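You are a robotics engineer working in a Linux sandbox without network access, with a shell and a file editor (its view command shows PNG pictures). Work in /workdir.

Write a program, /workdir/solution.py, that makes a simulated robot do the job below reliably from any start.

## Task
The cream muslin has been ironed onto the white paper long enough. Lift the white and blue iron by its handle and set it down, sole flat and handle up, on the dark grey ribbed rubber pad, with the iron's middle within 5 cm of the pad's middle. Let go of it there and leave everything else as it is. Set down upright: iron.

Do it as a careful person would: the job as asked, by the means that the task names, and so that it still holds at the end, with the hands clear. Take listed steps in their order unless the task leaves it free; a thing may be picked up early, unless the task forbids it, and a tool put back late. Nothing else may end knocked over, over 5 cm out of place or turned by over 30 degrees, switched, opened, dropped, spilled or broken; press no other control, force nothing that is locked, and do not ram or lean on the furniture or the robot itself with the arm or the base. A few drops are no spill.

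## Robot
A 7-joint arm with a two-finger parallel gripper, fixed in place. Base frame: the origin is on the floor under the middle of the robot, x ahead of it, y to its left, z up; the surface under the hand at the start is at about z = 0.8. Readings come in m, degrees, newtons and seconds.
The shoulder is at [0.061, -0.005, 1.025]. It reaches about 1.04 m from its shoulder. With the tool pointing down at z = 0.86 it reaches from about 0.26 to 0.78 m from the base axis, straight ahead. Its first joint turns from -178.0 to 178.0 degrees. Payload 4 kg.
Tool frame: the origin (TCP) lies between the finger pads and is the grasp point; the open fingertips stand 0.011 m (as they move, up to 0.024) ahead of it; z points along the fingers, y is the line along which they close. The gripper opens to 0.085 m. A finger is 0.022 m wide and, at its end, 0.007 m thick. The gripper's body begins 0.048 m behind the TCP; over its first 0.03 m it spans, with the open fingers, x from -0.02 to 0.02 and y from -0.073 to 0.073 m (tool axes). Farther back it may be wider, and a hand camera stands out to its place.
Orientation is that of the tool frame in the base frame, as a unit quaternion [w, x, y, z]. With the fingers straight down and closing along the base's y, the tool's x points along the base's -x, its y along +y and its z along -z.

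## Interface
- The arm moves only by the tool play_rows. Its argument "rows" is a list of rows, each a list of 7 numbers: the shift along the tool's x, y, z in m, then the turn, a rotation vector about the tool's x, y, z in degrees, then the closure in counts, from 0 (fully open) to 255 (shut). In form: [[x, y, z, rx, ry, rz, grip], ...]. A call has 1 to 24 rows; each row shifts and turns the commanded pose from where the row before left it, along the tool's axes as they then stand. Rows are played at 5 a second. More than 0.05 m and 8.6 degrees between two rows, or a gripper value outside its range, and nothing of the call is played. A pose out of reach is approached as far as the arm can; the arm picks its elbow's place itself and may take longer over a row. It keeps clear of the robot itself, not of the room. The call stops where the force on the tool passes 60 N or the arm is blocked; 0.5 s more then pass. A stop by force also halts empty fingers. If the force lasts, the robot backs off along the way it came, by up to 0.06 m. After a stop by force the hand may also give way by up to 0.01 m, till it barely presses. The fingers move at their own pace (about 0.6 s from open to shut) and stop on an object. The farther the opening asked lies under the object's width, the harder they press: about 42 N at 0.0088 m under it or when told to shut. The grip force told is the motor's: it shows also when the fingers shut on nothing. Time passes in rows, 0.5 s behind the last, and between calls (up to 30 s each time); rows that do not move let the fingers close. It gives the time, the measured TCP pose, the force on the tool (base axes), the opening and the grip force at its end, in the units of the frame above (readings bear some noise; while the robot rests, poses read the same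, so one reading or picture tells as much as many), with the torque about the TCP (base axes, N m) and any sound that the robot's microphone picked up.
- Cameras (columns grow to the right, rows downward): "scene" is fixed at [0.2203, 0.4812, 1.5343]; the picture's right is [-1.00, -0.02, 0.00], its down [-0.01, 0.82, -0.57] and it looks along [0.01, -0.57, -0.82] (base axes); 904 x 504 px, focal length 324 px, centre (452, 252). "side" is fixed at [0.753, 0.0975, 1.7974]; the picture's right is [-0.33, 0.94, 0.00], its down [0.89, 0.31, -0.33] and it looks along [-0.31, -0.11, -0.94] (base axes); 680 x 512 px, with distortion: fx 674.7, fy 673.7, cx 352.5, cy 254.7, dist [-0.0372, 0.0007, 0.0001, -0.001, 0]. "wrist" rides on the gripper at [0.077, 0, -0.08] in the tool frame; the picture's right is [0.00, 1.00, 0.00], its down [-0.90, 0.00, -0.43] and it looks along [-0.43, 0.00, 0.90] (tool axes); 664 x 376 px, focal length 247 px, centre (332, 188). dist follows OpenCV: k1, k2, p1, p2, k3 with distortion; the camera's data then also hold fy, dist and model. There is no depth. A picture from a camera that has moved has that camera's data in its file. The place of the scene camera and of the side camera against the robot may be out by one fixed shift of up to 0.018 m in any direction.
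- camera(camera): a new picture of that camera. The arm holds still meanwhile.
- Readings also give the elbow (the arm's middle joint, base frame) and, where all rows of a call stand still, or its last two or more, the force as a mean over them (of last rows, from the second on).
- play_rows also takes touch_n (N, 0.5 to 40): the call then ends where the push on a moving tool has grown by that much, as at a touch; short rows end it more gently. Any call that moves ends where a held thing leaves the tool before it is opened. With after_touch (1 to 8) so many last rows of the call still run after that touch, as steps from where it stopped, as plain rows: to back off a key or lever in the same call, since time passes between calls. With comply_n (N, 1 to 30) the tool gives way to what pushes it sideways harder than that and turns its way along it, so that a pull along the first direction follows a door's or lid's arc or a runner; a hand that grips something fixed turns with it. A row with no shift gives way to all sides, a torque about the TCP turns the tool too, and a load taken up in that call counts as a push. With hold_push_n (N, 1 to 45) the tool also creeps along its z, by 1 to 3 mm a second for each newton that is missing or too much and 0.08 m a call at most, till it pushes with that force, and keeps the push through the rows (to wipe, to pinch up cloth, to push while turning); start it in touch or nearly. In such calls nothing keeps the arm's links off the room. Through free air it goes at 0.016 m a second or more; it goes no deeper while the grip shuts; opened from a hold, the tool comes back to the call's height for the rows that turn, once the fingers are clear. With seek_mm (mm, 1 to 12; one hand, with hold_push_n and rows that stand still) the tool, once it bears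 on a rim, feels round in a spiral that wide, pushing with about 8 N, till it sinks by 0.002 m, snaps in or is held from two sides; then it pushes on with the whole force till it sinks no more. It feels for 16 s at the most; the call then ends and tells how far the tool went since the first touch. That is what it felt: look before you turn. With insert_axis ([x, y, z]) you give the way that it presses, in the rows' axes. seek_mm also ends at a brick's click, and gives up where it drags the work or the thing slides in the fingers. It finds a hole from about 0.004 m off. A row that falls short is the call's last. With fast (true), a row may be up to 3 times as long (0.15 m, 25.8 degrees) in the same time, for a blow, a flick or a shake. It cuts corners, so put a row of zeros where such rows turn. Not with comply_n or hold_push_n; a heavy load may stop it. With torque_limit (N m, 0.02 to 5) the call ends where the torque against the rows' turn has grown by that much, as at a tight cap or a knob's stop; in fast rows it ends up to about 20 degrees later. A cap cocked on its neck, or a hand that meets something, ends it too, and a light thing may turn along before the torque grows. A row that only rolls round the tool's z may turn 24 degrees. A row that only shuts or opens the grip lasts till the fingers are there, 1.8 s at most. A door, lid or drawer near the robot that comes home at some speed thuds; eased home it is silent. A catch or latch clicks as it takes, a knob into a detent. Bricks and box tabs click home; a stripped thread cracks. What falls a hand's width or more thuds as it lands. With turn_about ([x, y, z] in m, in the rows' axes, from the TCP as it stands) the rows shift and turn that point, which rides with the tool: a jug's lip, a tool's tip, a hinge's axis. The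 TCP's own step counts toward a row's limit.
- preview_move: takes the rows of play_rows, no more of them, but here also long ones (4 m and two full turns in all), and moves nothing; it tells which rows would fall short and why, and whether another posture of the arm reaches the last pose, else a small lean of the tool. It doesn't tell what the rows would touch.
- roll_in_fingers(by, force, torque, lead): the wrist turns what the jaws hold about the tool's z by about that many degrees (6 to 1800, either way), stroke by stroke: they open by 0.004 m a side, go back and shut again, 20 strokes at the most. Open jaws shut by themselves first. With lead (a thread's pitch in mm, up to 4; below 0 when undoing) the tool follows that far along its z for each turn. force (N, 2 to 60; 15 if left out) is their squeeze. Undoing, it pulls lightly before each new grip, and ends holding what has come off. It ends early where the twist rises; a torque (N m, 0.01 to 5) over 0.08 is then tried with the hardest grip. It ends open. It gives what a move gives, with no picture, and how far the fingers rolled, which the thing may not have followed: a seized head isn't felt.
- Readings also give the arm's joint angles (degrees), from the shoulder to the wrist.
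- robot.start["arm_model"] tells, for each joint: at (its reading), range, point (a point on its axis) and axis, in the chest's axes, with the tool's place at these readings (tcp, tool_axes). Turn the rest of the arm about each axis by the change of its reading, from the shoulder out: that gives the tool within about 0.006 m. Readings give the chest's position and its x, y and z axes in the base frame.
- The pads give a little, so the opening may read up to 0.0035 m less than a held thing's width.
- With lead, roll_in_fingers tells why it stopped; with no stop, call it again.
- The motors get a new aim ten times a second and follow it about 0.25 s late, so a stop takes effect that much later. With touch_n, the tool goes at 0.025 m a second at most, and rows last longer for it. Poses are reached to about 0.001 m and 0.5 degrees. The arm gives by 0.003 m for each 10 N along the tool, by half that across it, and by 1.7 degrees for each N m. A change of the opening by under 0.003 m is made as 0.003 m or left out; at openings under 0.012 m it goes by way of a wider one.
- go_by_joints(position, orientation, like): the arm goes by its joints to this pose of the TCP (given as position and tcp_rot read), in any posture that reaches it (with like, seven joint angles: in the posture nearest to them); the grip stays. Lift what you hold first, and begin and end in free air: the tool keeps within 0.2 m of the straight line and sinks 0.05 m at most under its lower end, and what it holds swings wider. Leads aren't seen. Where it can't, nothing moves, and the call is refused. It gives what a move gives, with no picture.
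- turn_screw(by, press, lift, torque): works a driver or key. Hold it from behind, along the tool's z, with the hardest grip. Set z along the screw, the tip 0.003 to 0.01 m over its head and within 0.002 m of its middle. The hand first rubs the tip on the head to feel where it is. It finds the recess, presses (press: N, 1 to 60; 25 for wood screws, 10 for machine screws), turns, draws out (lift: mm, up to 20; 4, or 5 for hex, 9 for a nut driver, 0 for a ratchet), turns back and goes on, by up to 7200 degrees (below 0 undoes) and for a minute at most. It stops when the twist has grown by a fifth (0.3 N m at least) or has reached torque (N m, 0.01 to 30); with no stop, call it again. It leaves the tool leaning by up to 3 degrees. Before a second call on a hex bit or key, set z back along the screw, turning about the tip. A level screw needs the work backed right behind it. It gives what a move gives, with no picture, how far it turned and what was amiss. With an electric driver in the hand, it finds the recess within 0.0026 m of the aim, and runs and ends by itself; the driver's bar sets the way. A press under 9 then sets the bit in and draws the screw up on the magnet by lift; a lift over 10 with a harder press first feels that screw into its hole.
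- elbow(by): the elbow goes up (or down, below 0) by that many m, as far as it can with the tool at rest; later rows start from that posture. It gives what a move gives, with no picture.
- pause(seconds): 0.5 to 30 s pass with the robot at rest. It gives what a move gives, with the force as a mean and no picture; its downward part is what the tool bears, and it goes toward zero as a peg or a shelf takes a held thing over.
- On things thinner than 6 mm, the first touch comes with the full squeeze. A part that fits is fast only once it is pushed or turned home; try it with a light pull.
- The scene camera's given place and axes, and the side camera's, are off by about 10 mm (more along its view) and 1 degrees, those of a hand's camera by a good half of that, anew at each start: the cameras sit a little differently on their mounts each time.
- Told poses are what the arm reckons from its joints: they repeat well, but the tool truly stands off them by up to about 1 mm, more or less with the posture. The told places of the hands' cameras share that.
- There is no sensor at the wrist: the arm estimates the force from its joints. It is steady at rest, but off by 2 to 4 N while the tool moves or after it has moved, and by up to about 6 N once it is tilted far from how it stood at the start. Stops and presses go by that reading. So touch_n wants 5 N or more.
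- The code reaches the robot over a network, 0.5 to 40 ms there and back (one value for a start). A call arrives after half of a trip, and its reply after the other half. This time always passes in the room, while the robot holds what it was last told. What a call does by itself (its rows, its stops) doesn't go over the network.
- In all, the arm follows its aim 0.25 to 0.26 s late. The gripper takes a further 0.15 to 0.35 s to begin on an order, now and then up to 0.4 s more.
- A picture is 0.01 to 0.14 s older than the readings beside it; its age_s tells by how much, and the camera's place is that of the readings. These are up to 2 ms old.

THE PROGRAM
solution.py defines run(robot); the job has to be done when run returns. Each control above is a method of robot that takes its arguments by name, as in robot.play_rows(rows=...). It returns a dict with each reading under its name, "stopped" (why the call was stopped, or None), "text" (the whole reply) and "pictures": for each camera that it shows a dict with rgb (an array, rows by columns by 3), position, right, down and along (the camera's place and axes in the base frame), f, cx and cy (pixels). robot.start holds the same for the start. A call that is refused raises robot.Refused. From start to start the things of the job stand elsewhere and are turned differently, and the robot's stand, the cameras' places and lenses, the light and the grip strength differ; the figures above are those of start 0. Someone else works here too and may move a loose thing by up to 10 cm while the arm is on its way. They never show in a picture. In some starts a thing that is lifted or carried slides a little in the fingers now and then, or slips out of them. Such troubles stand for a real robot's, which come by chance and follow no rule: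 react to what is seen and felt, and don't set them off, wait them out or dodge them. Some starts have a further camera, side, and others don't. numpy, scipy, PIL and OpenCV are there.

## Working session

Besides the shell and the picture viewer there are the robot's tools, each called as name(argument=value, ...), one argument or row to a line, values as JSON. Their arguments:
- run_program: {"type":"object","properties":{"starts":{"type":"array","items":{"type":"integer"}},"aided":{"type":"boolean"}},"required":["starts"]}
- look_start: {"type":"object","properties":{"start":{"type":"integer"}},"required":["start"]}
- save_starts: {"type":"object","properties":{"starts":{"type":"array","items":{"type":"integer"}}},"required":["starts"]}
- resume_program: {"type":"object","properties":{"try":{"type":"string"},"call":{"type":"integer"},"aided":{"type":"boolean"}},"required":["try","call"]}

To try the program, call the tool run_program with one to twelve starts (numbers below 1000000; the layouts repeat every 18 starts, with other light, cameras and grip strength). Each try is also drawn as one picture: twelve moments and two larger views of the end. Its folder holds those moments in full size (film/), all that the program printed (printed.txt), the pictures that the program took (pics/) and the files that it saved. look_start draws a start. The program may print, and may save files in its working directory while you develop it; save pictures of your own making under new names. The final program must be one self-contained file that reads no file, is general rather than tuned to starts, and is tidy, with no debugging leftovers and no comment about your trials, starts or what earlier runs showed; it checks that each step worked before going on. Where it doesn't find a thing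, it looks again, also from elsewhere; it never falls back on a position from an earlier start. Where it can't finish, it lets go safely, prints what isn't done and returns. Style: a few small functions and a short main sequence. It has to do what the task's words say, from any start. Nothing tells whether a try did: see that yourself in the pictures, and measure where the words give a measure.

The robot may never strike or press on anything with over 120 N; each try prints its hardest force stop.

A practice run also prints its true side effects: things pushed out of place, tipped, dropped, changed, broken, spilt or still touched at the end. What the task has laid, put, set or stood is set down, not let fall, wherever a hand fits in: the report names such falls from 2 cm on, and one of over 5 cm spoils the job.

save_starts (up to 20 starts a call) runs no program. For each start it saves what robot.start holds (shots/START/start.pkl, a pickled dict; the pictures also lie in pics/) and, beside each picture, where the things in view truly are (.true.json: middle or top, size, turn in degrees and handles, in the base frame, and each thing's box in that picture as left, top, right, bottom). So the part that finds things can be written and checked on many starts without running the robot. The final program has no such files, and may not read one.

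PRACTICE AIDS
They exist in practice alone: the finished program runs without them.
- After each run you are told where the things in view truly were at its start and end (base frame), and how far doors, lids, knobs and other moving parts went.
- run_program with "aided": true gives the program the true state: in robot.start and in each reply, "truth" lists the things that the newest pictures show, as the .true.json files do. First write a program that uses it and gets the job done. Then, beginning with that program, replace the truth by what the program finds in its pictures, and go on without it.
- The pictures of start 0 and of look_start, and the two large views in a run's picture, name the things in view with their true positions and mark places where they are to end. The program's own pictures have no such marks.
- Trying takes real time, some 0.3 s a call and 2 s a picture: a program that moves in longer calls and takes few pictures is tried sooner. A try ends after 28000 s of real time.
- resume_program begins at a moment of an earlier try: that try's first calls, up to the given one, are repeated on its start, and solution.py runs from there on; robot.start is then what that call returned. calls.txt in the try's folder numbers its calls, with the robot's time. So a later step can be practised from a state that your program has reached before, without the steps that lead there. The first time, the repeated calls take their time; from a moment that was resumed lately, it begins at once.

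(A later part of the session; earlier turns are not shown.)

```bash
cd /workdir && for s in 88231 733858; do echo == $s; sed -n 10,45p runs/019_start$s/calls.txt | tr '\n' ';'; echo; done
```

```text
== 88231
10 18.4 s play_rows;11 20.6 s play_rows;12 20.6 s camera;13 21.6 s play_rows;14 21.6 s camera;15 23.6 s play_rows;16 23.6 s camera;17 26.0 s play_rows;18 27.6 s play_rows;19 28.7 s play_rows;20 29.7 s play_rows;21 29.7 s camera;22 30.7 s play_rows;23 30.7 s camera;24 31.9 s play_rows;25 32.0 s camera;26 34.6 s play_rows;27 36.4 s play_rows;28 36.4 s camera;29 37.4 s play_rows;30 39.5 s play_rows;31 40.8 s play_rows;32 41.7 s play_rows;33 41.8 s camera;34 42.8 s play_rows;35 42.8 s camera;36 44.0 s play_rows;37 44.0 s camera;38 46.7 s play_rows;39 48.9 s play_rows;40 48.9 s camera;41 49.9 s play_rows;42 49.9 s camera;43 51.8 s play_rows;44 51.8 s camera;45 53.8 s play_rows;
== 733858
10 18.7 s play_rows;11 20.2 s play_rows;12 20.2 s camera;13 21.3 s play_rows;14 22.7 s play_rows;15 23.8 s play_rows;16 24.8 s play_rows;17 24.8 s camera;18 26.0 s play_rows;19 26.0 s camera;20 28.8 s play_rows;21 30.3 s play_rows;22 30.3 s camera;23 31.3 s play_rows;24 31.3 s camera;25 33.0 s play_rows;26 33.0 s camera;27 34.8 s play_rows;28 34.9 s camera;29 36.7 s play_rows;30 36.7 s camera;31 38.3 s play_rows;32 38.3 s camera;33 39.9 s play_rows;34 39.9 s camera;35 41.5 s play_rows;36 41.5 s camera;37 43.0 s play_rows;38 43.0 s camera;39 44.1 s play_rows;40 44.1 s camera;41 47.4 s play_rows;42 48.1 s play_rows;43 48.9 s play_rows;44 49.6 s play_rows;45 51.7 s play_rows;
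```

View /workdir/runs/019_start88231/film.png

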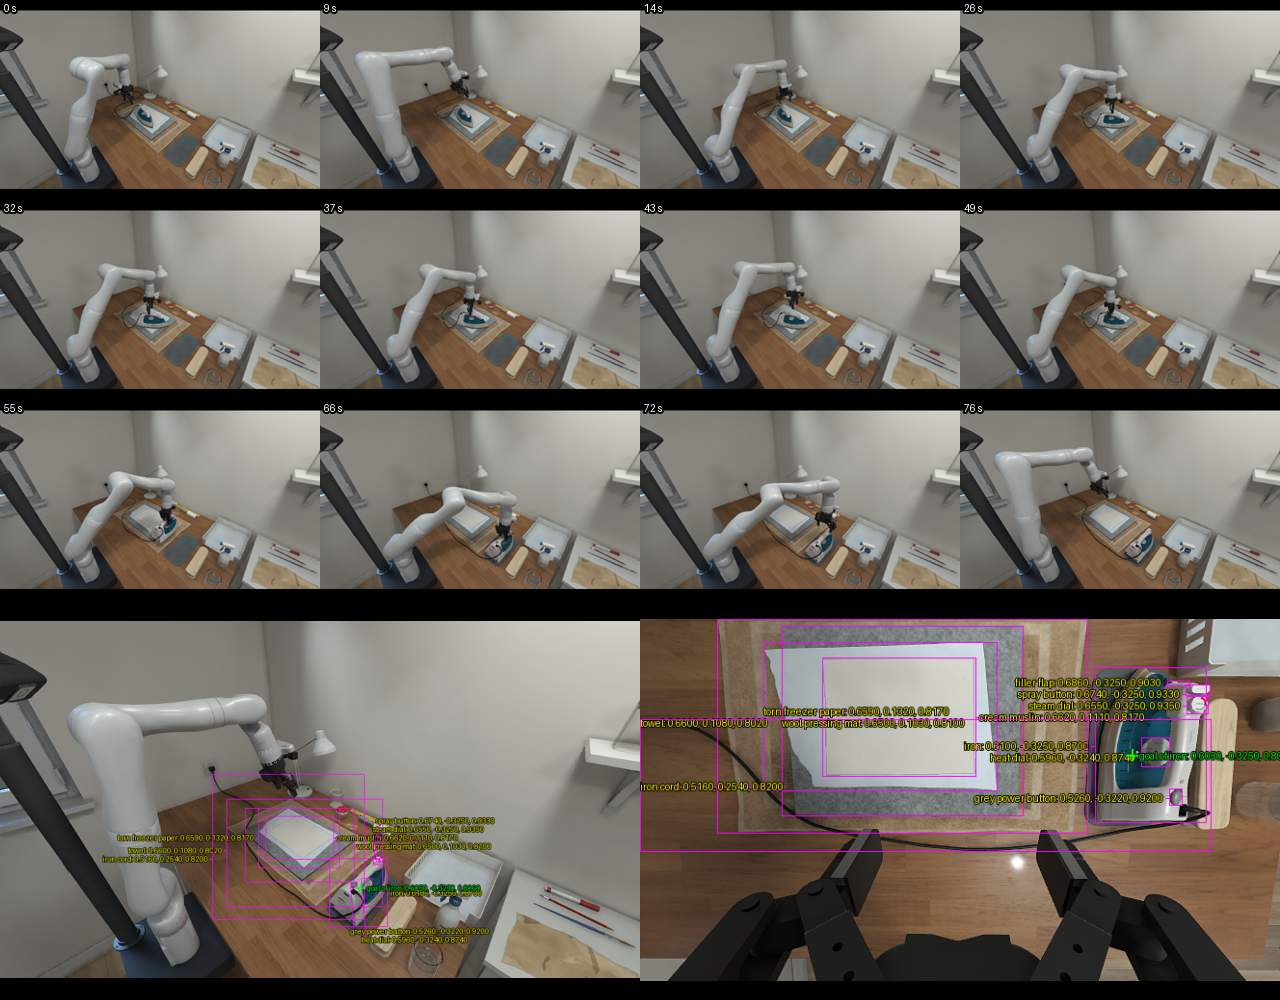

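```bash
cd /workdir && cmp core.py solution.py && cat > solution.py <<'E'
def run(robot):
    s = robot.start
    print({k: s.get(k) for k in ("position", "opening", "grasp_force", "force", "stopped")})
E
```

```text
(no output)
```

resume_program(
  try="019_start88231",
  call=17,
)

```text
start 88231: the program ran to its end; ended at 26 s after 0 calls; force stops 0; side effects: none; picture: runs/020_start88231/film.png
truly, at the start (base frame, m): iron middle [0.607, 0.112, 0.88], turned -103.0 degrees; silicone iron rest top [0.605, -0.325, 0.806], turned -90.0 degrees; steam dial middle [0.597, 0.069, 0.945], turned to 0.0 degrees (shut 0.0, open 120.0); spray button middle [0.593, 0.05, 0.943], slid to -0.0 (shut 0.0, open 0.005); filler flap middle [0.59, 0.038, 0.914], turned to 0.0 degrees (shut 0.0, open 125.0); grey power button middle [0.627, 0.194, 0.931], slid to -0.0 (shut 0.0, open 0.002); heat dial middle [0.61, 0.126, 0.885], turned to 0.0 degrees (shut 0.0, open 270.0); wool pressing mat middle [0.65, 0.103, 0.81], turned -90.0 degrees; cream muslin middle [0.663, 0.111, 0.817], its own corners [[0.554, 0.252, 0.817], [0.561, -0.031, 0.817], [0.77, -0.026, 0.817], [0.765, 0.25, 0.817]], 100% lying open; torn freezer paper middle [0.659, 0.132, 0.817], its own corners [[0.533, 0.279, 0.818], [0.528, -0.072, 0.818], [0.793, -0.041, 0.818], [0.779, 0.353, 0.818]], 100% lying open; towel middle [0.66, 0.108, 0.802], its own corners [[0.439, 0.448, 0.802], [0.442, -0.23, 0.802], [0.881, -0.235, 0.802], [0.878, 0.447, 0.802]], 100% lying open
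truly, at the end (base frame, m): iron middle [0.616, 0.011, 0.88], turned -56.0 degrees; silicone iron rest top [0.605, -0.325, 0.806], turned -90.0 degrees; steam dial middle [0.641, -0.026, 0.945], turned to 0.0 degrees (shut 0.0, open 120.0); spray button middle [0.652, -0.042, 0.943], slid to -0.0 (shut 0.0, open 0.005); heat dial middle [0.608, 0.023, 0.885], turned to 0.0 degrees (shut 0.0, open 270.0); grey power button middle [0.571, 0.082, 0.931], slid to -0.0 (shut 0.0, open 0.002); filler flap middle [0.659, -0.053, 0.914], turned to 0.0 degrees (shut 0.0, open 125.0); wool pressing mat middle [0.65, 0.104, 0.81], turned -90.0 degrees; cream muslin middle [0.662, 0.112, 0.817], its own corners [[0.555, 0.255, 0.817], [0.559, -0.029, 0.817], [0.768, -0.026, 0.817], [0.766, 0.25, 0.817]], 100% lying open; towel middle [0.66, 0.108, 0.802], its own corners [[0.441, 0.446, 0.802], [0.442, -0.23, 0.802], [0.881, -0.235, 0.802], [0.878, 0.447, 0.802]], 100% lying open; torn freezer paper middle [0.659, 0.132, 0.817], its own corners [[0.534, 0.281, 0.818], [0.528, -0.071, 0.818], [0.793, -0.04, 0.818], [0.78, 0.353, 0.818]], 100% lying open; dial middle [0.95, 0.075, 0.848], turned to 0.0 degrees (shut 0.0, open 355.0); silicone iron rest middle [0.605, -0.325, 0.803], turned 0.0 degrees; kitchen timer middle [0.95, 0.075, 0.817], turned -90.0 degrees; lint roller middle [0.985, -0.12, 0.826], turned -96.0 degrees
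truly, parts that move: steam dial turns from 0 (shut) to 120 (open) degrees: 0 at the start, 0 to 0 on the way, 0 at the end; spray button slides from 0 (shut) to 5 (open) mm: -0 at the start, -0 to -0 on the way, -0 at the end; filler flap turns from 0 (shut) to 125 (open) degrees: 0 at the start, 0 to 0 on the way, 0 at the end; grey power button slides from 0 (shut) to 2 (open) mm: -0 at the start, -0 to -0 on the way, -0 at the end; heat dial turns from 0 (shut) to 270 (open) degrees: 0 at the start, 0 to 0 on the way, 0 at the end; dial turns from 0 (shut) to 355 (open) degrees: 0 at the start, 0 to 0 on the way, 0 at the end
{'position': [0.6135, 0.01, 0.9666], 'opening': 0.0, 'grasp_force': 32.8, 'force': [1.6, -1.5, -1.8], 'stopped': 'stopped in row 5: the held thing left the tool; the commanded pose is now the measured one'}
```

resume_program(
  try="019_start88231",
  call=29,
)

```text
start 88231: the program ran to its end; ended at 37 s after 0 calls; force stops 0; side effects: iron is still touched; picture: runs/021_start88231/film.png
truly, at the start (base frame, m): iron middle [0.607, 0.112, 0.88], turned -103.0 degrees; silicone iron rest top [0.605, -0.325, 0.806], turned -90.0 degrees; steam dial middle [0.597, 0.069, 0.945], turned to 0.0 degrees (shut 0.0, open 120.0); spray button middle [0.593, 0.05, 0.943], slid to -0.0 (shut 0.0, open 0.005); filler flap middle [0.59, 0.038, 0.914], turned to 0.0 degrees (shut 0.0, open 125.0); grey power button middle [0.627, 0.194, 0.931], slid to -0.0 (shut 0.0, open 0.002); heat dial middle [0.61, 0.126, 0.885], turned to 0.0 degrees (shut 0.0, open 270.0); wool pressing mat middle [0.65, 0.103, 0.81], turned -90.0 degrees; cream muslin middle [0.663, 0.111, 0.817], its own corners [[0.554, 0.252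, 0.817], [0.561, -0.031, 0.817], [0.77, -0.026, 0.817], [0.765, 0.25, 0.817]], 100% lying open; torn freezer paper middle [0.659, 0.132, 0.817], its own corners [[0.533, 0.279, 0.818], [0.528, -0.072, 0.818], [0.793, -0.041, 0.818], [0.779, 0.353, 0.818]], 100% lying open; towel middle [0.66, 0.108, 0.802], its own corners [[0.439, 0.448, 0.802], [0.442, -0.23, 0.802], [0.881, -0.235, 0.802], [0.878, 0.447, 0.802]], 100% lying open
truly, at the end (base frame, m): iron middle [0.615, 0.01, 0.91], turned -56.0 degrees; silicone iron rest top [0.605, -0.325, 0.806], turned -90.0 degrees; heat dial middle [0.607, 0.022, 0.914], turned to 0.0 degrees (shut 0.0, open 270.0); steam dial middle [0.64, -0.027, 0.975], turned to 0.0 degrees (shut 0.0, open 120.0); spray button middle [0.651, -0.043, 0.973], slid to -0.0 (shut 0.0, open 0.005); filler flap middle [0.657, -0.053, 0.943], turned to 0.0 degrees (shut 0.0, open 125.0); wool pressing mat middle [0.65, 0.104, 0.81], turned -90.0 degrees; cream muslin middle [0.662, 0.112, 0.817], its own corners [[0.555, 0.255, 0.817], [0.559, -0.029, 0.817], [0.768, -0.026, 0.817], [0.766, 0.25, 0.817]], 100% lying open; towel middle [0.66, 0.108, 0.802], its own corners [[0.441, 0.446, 0.802], [0.442, -0.23, 0.802], [0.881, -0.235, 0.802], [0.878, 0.447, 0.802]], 100% lying open; torn freezer paper middle [0.659, 0.132, 0.817], its own corners [[0.534, 0.281, 0.818], [0.527, -0.071, 0.818], [0.793, -0.04, 0.819], [0.78, 0.353, 0.818]], 100% lying open; dial middle [0.95, 0.075, 0.848], turned to 0.0 degrees (shut 0.0, open 355.0); kitchen timer middle [0.95, 0.075, 0.817], turned -90.0 degrees; silicone iron rest middle [0.605, -0.325, 0.803], turned 0.0 degrees; lint roller middle [0.985, -0.12, 0.826], turned -96.0 degrees
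truly, parts that move: steam dial turns from 0 (shut) to 120 (open) degrees: 0 at the start, 0 to 0 on the way, 0 at the end; spray button slides from 0 (shut) to 5 (open) mm: -0 at the start, -0 to -0 on the way, -0 at the end; filler flap turns from 0 (shut) to 125 (open) degrees: 0 at the start, 0 to 0 on the way, 0 at the end; grey power button slides from 0 (shut) to 2 (open) mm: -0 at the start, -0 to -0 on the way, -0 at the end; heat dial turns from 0 (shut) to 270 (open) degrees: 0 at the start, 0 to 0 on the way, 0 at the end; dial turns from 0 (shut) to 355 (open) degrees: 0 at the start, 0 to 0 on the way, 0 at the end
{'position': [0.6057, 0.0248, 0.951], 'opening': 0.0291, 'grasp_force': 40.6, 'force': [1.3, 0.0, -13.2], 'stopped': None}
```

resume_program(
  try="019_start733858",
  call=13,
)

```text
start 733858: the program ran to its end; ended at 21 s after 0 calls; force stops 0; side effects: iron is still touched; picture: runs/022_start733858/film.png
truly, at the start (base frame, m): iron middle [0.607, 0.162, 0.88], turned -103.0 degrees; silicone iron rest top [0.605, -0.275, 0.806], turned -90.0 degrees; spray button middle [0.593, 0.1, 0.943], slid to -0.0 (shut 0.0, open 0.005); filler flap middle [0.59, 0.088, 0.914], turned to 0.0 degrees (shut 0.0, open 125.0); steam dial middle [0.597, 0.119, 0.945], turned to 0.0 degrees (shut 0.0, open 120.0); silicone iron rest middle [0.605, -0.275, 0.803], turned 0.0 degrees; heat dial middle [0.61, 0.176, 0.885], turned to 0.0 degrees (shut 0.0, open 270.0); wooden clapper middle [0.575, -0.415, 0.821], turned 3.0 degrees; grey power button middle [0.627, 0.244, 0.931], slid to -0.0 (shut 0.0, open 0.002); wool pressing mat middle [0.65, 0.153, 0.81], turned -90.0 degrees; cream muslin middle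 [0.663, 0.161, 0.817], its own corners [[0.554, 0.302, 0.817], [0.561, 0.019, 0.817], [0.77, 0.024, 0.817], [0.765, 0.3, 0.817]], 100% lying open; towel middle [0.66, 0.158, 0.802], its own corners [[0.439, 0.498, 0.802], [0.442, -0.18, 0.802], [0.881, -0.185, 0.802], [0.878, 0.497, 0.802]], 100% lying open; torn freezer paper middle [0.659, 0.182, 0.817], its own corners [[0.533, 0.329, 0.818], [0.528, -0.022, 0.818], [0.793, 0.009, 0.818], [0.779, 0.403, 0.818]], 100% lying open
truly, at the end (base frame, m): iron middle [0.605, 0.162, 0.88], turned -102.0 degrees; silicone iron rest top [0.605, -0.275, 0.806], turned -90.0 degrees; steam dial middle [0.596, 0.119, 0.945], turned to 0.0 degrees (shut 0.0, open 120.0); grey power button middle [0.625, 0.245, 0.931], slid to -0.0 (shut 0.0, open 0.002); heat dial middle [0.608, 0.177, 0.885], turned to 0.0 degrees (shut 0.0, open 270.0); spray button middle [0.592, 0.1, 0.943], slid to -0.0 (shut 0.0, open 0.005); filler flap middle [0.59, 0.088, 0.914], turned to 0.0 degrees (shut 0.0, open 125.0); torn freezer paper middle [0.659, 0.182, 0.817], its own corners [[0.533, 0.329, 0.818], [0.528, -0.022, 0.818], [0.793, 0.009, 0.819], [0.779, 0.403, 0.818]], 100% lying open; cream muslin middle [0.663, 0.161, 0.817], its own corners [[0.554, 0.302, 0.817], [0.561, 0.019, 0.817], [0.77, 0.024, 0.817], [0.765, 0.3, 0.817]], 100% lying open; wool pressing mat middle [0.65, 0.153, 0.81], turned -90.0 degrees; towel middle [0.66, 0.158, 0.802], its own corners [[0.439, 0.498, 0.802], [0.442, -0.18, 0.802], [0.881, -0.185, 0.802], [0.878, 0.497, 0.802]], 100% lying open; dial middle [0.95, 0.125, 0.848], turned to 0.0 degrees (shut 0.0, open 355.0); kitchen timer middle [0.95, 0.125, 0.817], turned -90.0 degrees; brush pot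 middle [1.025, 0.23, 0.849], turned -90.0 degrees
truly, parts that move: spray button slides from 0 (shut) to 5 (open) mm: -0 at the start, -0 to -0 on the way, -0 at the end; filler flap turns from 0 (shut) to 125 (open) degrees: 0 at the start, 0 to 0 on the way, 0 at the end; steam dial turns from 0 (shut) to 120 (open) degrees: 0 at the start, 0 to 0 on the way, 0 at the end; heat dial turns from 0 (shut) to 270 (open) degrees: 0 at the start, 0 to 0 on the way, 0 at the end; grey power button slides from 0 (shut) to 2 (open) mm: -0 at the start, -0 to -0 on the way, -0 at the end; dial turns from 0 (shut) to 355 (open) degrees: 0 at the start, 0 to 0 on the way, 0 at the end
{'position': [0.6089, 0.1808, 0.9556], 'opening': 0.0289, 'grasp_force': 30.7, 'force': [1.0, 0.0, 2.4], 'stopped': None}
```

```bash
cd /workdir && cp core.py solution.py && cmp solution.py runs/019_start88231/solution.py && cmp solution.py runs/015_start1001/solution.py && echo "restored, identical to the file that ran all 24 tries" && grep -nE "truth|open\(|imwrite|pickle" solution.py
```

```text
restored, identical to the file that ran all 24 tries
```

```bash
cd /workdir && cat > solution.py <<'E'
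def run(robot):
    s = robot.start
    print({k: s.get(k) for k in ("time", "position", "opening", "grasp_force", "force", "stopped")})
    print([l for l in s.get("text", "").splitlines() if "sound" in l or "hear" in l or "thud" in l])
E
ls runs/019_start88231/film runs/019_start88231/pics | tr '\n' ' '
```

```text
runs/019_start88231/film: 00_0s.png 01_9s.png 02_14s.png 03_26s.png 04_32s.png 05_37s.png 06_43s.png 07_49s.png 08_55s.png 09_66s.png 10_72s.png 11_76s.png  runs/019_start88231/pics: 000_scene.json 000_scene.png 000_side.json 000_side.png 000_wrist.json 000_wrist.png 004_wrist.json 004_wrist.png 005_wrist.json 005_wrist.png 006_wrist.json 006_wrist.png 009_wrist.json 009_wrist.png 011_wrist.json 011_wrist.png 015_wrist.json 015_wrist.png 017_wrist.json 017_wrist.png 019_wrist.json 019_wrist.png 025_wrist.json 025_wrist.png 027_wrist.json 027_wrist.png 030_wrist.json 030_wrist.png 033_wrist.json 033_wrist.png 039_wrist.json 039_wrist.png 042_wrist.json 042_wrist.png 044_wrist.json 044_wrist.png 048_wrist.json 048_wrist.png 050_wrist.json 050_wrist.png 052_wrist.json 052_wrist.png 054_wrist.json 054_wrist.png 057_wrist.json 057_wrist.png 059_wrist.json 059_wrist.png 061_wrist.json 061_wrist.png 064_wrist.json 064_wrist.png 074_wrist.json 074_wrist.png 
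```

resume_program(
  try="019_start88231",
  call=26,
)

```text
start 88231: the program ran to its end; ended at 35 s after 0 calls; force stops 0; side effects: none; picture: runs/023_start88231/film.png
truly, at the start (base frame, m): iron middle [0.607, 0.112, 0.88], turned -103.0 degrees; silicone iron rest top [0.605, -0.325, 0.806], turned -90.0 degrees; steam dial middle [0.597, 0.069, 0.945], turned to 0.0 degrees (shut 0.0, open 120.0); spray button middle [0.593, 0.05, 0.943], slid to -0.0 (shut 0.0, open 0.005); filler flap middle [0.59, 0.038, 0.914], turned to 0.0 degrees (shut 0.0, open 125.0); grey power button middle [0.627, 0.194, 0.931], slid to -0.0 (shut 0.0, open 0.002); heat dial middle [0.61, 0.126, 0.885], turned to 0.0 degrees (shut 0.0, open 270.0); wool pressing mat middle [0.65, 0.103, 0.81], turned -90.0 degrees; cream muslin middle [0.663, 0.111, 0.817], its own corners [[0.554, 0.252, 0.817], [0.561, -0.031, 0.817], [0.77, -0.026, 0.817], [0.765, 0.25, 0.817]], 100% lying open; torn freezer paper middle [0.659, 0.132, 0.817], its own corners [[0.533, 0.279, 0.818], [0.528, -0.072, 0.818], [0.793, -0.041, 0.818], [0.779, 0.353, 0.818]], 100% lying open; towel middle [0.66, 0.108, 0.802], its own corners [[0.439, 0.448, 0.802], [0.442, -0.23, 0.802], [0.881, -0.235, 0.802], [0.878, 0.447, 0.802]], 100% lying open
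truly, at the end (base frame, m): iron middle [0.616, 0.011, 0.88], turned -56.0 degrees; silicone iron rest top [0.605, -0.325, 0.806], turned -90.0 degrees; heat dial middle [0.608, 0.023, 0.885], turned to 0.0 degrees (shut 0.0, open 270.0); steam dial middle [0.641, -0.026, 0.945], turned to 0.0 degrees (shut 0.0, open 120.0); spray button middle [0.652, -0.042, 0.943], slid to -0.0 (shut 0.0, open 0.005); filler flap middle [0.659, -0.053, 0.914], turned to 0.0 degrees (shut 0.0, open 125.0); wool pressing mat middle [0.65, 0.104, 0.81], turned -90.0 degrees; cream muslin middle [0.662, 0.112, 0.817], its own corners [[0.555, 0.255, 0.817], [0.559, -0.029, 0.817], [0.768, -0.026, 0.817], [0.766, 0.25, 0.817]], 100% lying open; towel middle [0.66, 0.108, 0.802], its own corners [[0.441, 0.446, 0.802], [0.442, -0.23, 0.802], [0.881, -0.235, 0.802], [0.878, 0.447, 0.802]], 100% lying open; torn freezer paper middle [0.659, 0.132, 0.817], its own corners [[0.534, 0.281, 0.818], [0.528, -0.071, 0.818], [0.793, -0.04, 0.818], [0.78, 0.353, 0.818]], 100% lying open; dial middle [0.95, 0.075, 0.848], turned to 0.0 degrees (shut 0.0, open 355.0); kitchen timer middle [0.95, 0.075, 0.817], turned -90.0 degrees; silicone iron rest middle [0.605, -0.325, 0.803], turned 0.0 degrees; lint roller middle [0.985, -0.12, 0.826], turned -96.0 degrees
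truly, parts that move: steam dial turns from 0 (shut) to 120 (open) degrees: 0 at the start, 0 to 0 on the way, 0 at the end; spray button slides from 0 (shut) to 5 (open) mm: -0 at the start, -0 to -0 on the way, -0 at the end; filler flap turns from 0 (shut) to 125 (open) degrees: 0 at the start, 0 to 0 on the way, 0 at the end; grey power button slides from 0 (shut) to 2 (open) mm: -0 at the start, -0 to -0 on the way, -0 at the end; heat dial turns from 0 (shut) to 270 (open) degrees: 0 at the start, 0 to 0 on the way, 0 at the end; dial turns from 0 (shut) to 355 (open) degrees: 0 at the start, 0 to 0 on the way, 0 at the end
{'time': 34.6, 'position': [0.6054, 0.0244, 0.9212], 'opening': 0.0849, 'grasp_force': 0.0, 'force': [1.8, -0.5, -2.0], 'stopped': None}
[]
```

resume_program(
  try="019_start88231",
  call=30,
)

```text
start 88231: the program ran to its end; ended at 39 s after 0 calls; force stops 0; side effects: none; picture: runs/024_start88231/film.png
truly, at the start (base frame, m): iron middle [0.607, 0.112, 0.88], turned -103.0 degrees; silicone iron rest top [0.605, -0.325, 0.806], turned -90.0 degrees; steam dial middle [0.597, 0.069, 0.945], turned to 0.0 degrees (shut 0.0, open 120.0); spray button middle [0.593, 0.05, 0.943], slid to -0.0 (shut 0.0, open 0.005); filler flap middle [0.59, 0.038, 0.914], turned to 0.0 degrees (shut 0.0, open 125.0); grey power button middle [0.627, 0.194, 0.931], slid to -0.0 (shut 0.0, open 0.002); heat dial middle [0.61, 0.126, 0.885], turned to 0.0 degrees (shut 0.0, open 270.0); wool pressing mat middle [0.65, 0.103, 0.81], turned -90.0 degrees; cream muslin middle [0.663, 0.111, 0.817], its own corners [[0.554, 0.252, 0.817], [0.561, -0.031, 0.817], [0.77, -0.026, 0.817], [0.765, 0.25, 0.817]], 100%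 lying open; torn freezer paper middle [0.659, 0.132, 0.817], its own corners [[0.533, 0.279, 0.818], [0.528, -0.072, 0.818], [0.793, -0.041, 0.818], [0.779, 0.353, 0.818]], 100% lying open; towel middle [0.66, 0.108, 0.802], its own corners [[0.439, 0.448, 0.802], [0.442, -0.23, 0.802], [0.881, -0.235, 0.802], [0.878, 0.447, 0.802]], 100% lying open
truly, at the end (base frame, m): iron middle [0.621, 0.014, 0.88], turned -62.0 degrees; silicone iron rest top [0.605, -0.325, 0.806], turned -90.0 degrees; steam dial middle [0.641, -0.025, 0.945], turned to 0.0 degrees (shut 0.0, open 120.0); heat dial middle [0.614, 0.027, 0.885], turned to 0.0 degrees (shut 0.0, open 270.0); grey power button middle [0.583, 0.09, 0.931], slid to -0.0 (shut 0.0, open 0.002); spray button middle [0.65, -0.043, 0.943], slid to -0.0 (shut 0.0, open 0.005); filler flap middle [0.656, -0.053, 0.914], turned to 0.0 degrees (shut 0.0, open 125.0); wool pressing mat middle [0.651, 0.103, 0.81], turned -90.0 degrees; cream muslin middle [0.664, 0.112, 0.817], its own corners [[0.556, 0.255, 0.817], [0.561, -0.029, 0.818], [0.77, -0.025, 0.817], [0.767, 0.25, 0.817]], 100% lying open; towel middle [0.66, 0.108, 0.802], its own corners [[0.441, 0.446, 0.802], [0.442, -0.23, 0.802], [0.881, -0.235, 0.802], [0.878, 0.447, 0.802]], 100% lying open; torn freezer paper middle [0.66, 0.133, 0.817], its own corners [[0.535, 0.281, 0.818], [0.529, -0.071, 0.818], [0.795, -0.04, 0.818], [0.78, 0.354, 0.818]], 100% lying open; dial middle [0.95, 0.075, 0.848], turned to 0.0 degrees (shut 0.0, open 355.0); kitchen timer middle [0.95, 0.075, 0.817], turned -90.0 degrees; silicone iron rest middle [0.605, -0.325, 0.803], turned 0.0 degrees; lint roller middle [0.985, -0.12, 0.826], turned -96.0 degrees
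truly, parts that move: steam dial turns from 0 (shut) to 120 (open) degrees: 0 at the start, 0 to 0 on the way, 0 at the end; spray button slides from 0 (shut) to 5 (open) mm: -0 at the start, -0 to -0 on the way, -0 at the end; filler flap turns from 0 (shut) to 125 (open) degrees: 0 at the start, 0 to 0 on the way, 0 at the end; grey power button slides from 0 (shut) to 2 (open) mm: -0 at the start, -0 to -0 on the way, -0 at the end; heat dial turns from 0 (shut) to 270 (open) degrees: 0 at the start, 0 to 0 on the way, 0 at the end; dial turns from 0 (shut) to 355 (open) degrees: 0 at the start, 0 to 0 on the way, 0 at the end
{'time': 38.7, 'position': [0.6057, 0.0241, 0.9513], 'opening': 0.0853, 'grasp_force': 0.0, 'force': [0.6, 0.2, -0.1], 'stopped': None}
[]
```

```bash
cd /workdir && cp core.py solution.py
```

```text
(no output)
```

```bash
cd /workdir && python3 - <<'E'
import cv2, numpy as np, glob
fs=['runs/019_start88231/film/04_32s.png','runs/019_start88231/film/05_37s.png','runs/019_start88231/film/06_43s.png', sorted(glob.glob('runs/021_start88231/film/*.png'))[-1]]
names=['original 32 s','original 37 s','original 43 s','replay 37 s (iron truly lifted)']
out=[]
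for f,n in zip(fs,names):
    im=cv2.imread(f); print(f,im.shape)
    h,w=im.shape[:2]
    c=im[int(.44*h):int(.76*h),int(.38*w):int(.60*w)]
    c=cv2.resize(c,None,fx=4,fy=4,interpolation=cv2.INTER_CUBIC)
    cv2.putText(c,n,(5,25),0,0.8,(0,255,255),2)
    out.append(c)
cv2.imwrite('cmp_88231.png',np.vstack([np.hstack(out[:2]),np.hstack(out[2:])]))
E
ls runs/021_start88231/film; cat runs/024_start88231/calls.txt | tail -8
```

```text
runs/019_start88231/film/04_32s.png (400, 640, 3)
runs/019_start88231/film/05_37s.png (400, 640, 3)
runs/019_start88231/film/06_43s.png (400, 640, 3)
runs/021_start88231/film/11_37s.png (400, 640, 3)
00_24s.png
01_24s.png
02_29s.png
03_29s.png
04_29s.png
05_29s.png
06_35s.png
07_35s.png
08_35s.png
09_35s.png
10_37s.png
11_37s.png
23 30.7 s camera
24 31.9 s play_rows
25 32.0 s camera
26 34.6 s play_rows
27 36.4 s play_rows
28 36.4 s camera
29 37.4 s play_rows
30 38.7 s play_rows
```

View /workdir/cmp_88231.png

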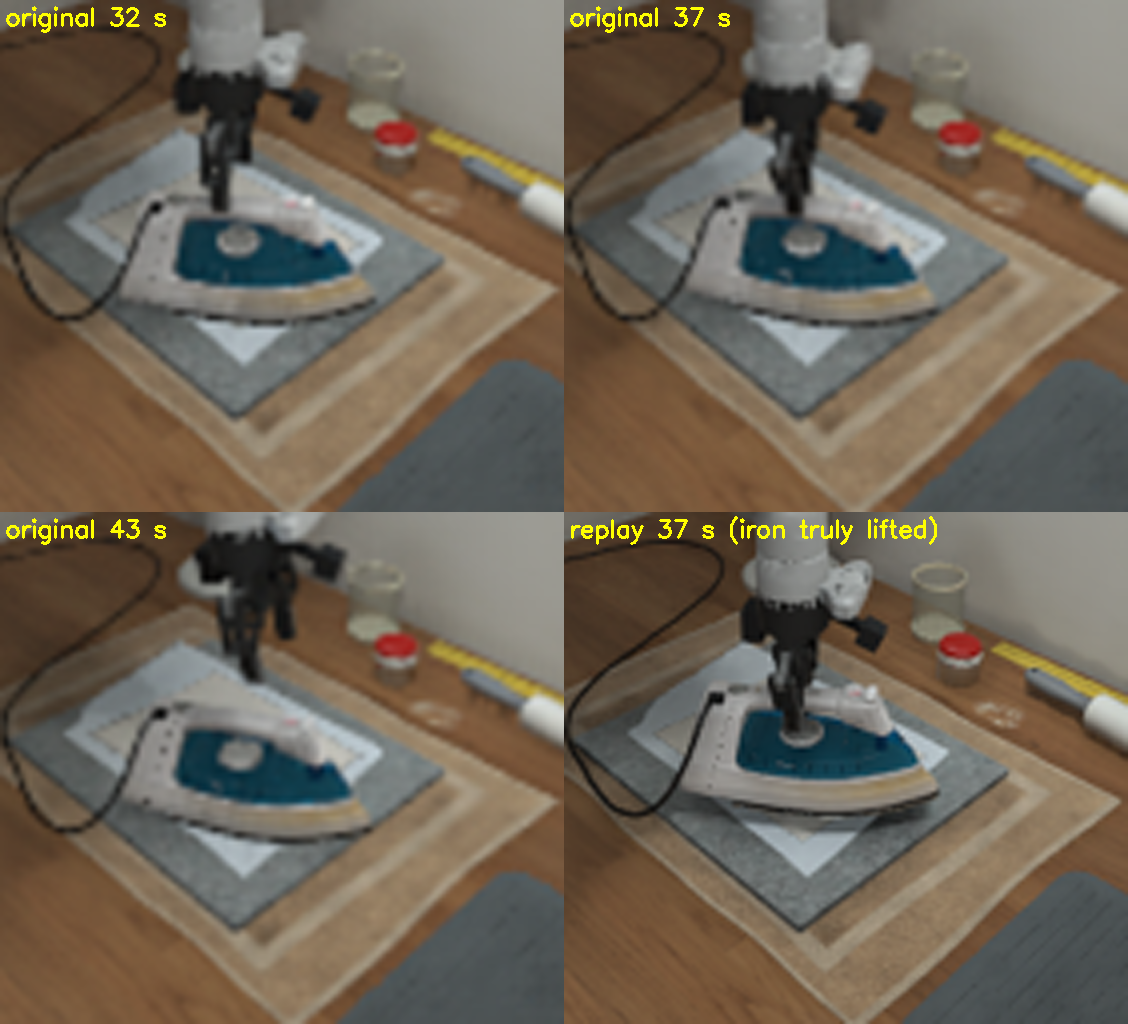

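```bash
cd /workdir && cmp solution.py runs/019_start88231/solution.py && cmp solution.py runs/015_start1001/solution.py && python3 -c "import solution; print('final solution.py is the one that ran all 24 tries:', callable(solution.run))"
```

```text
final solution.py is the one that ran all 24 tries: True
```

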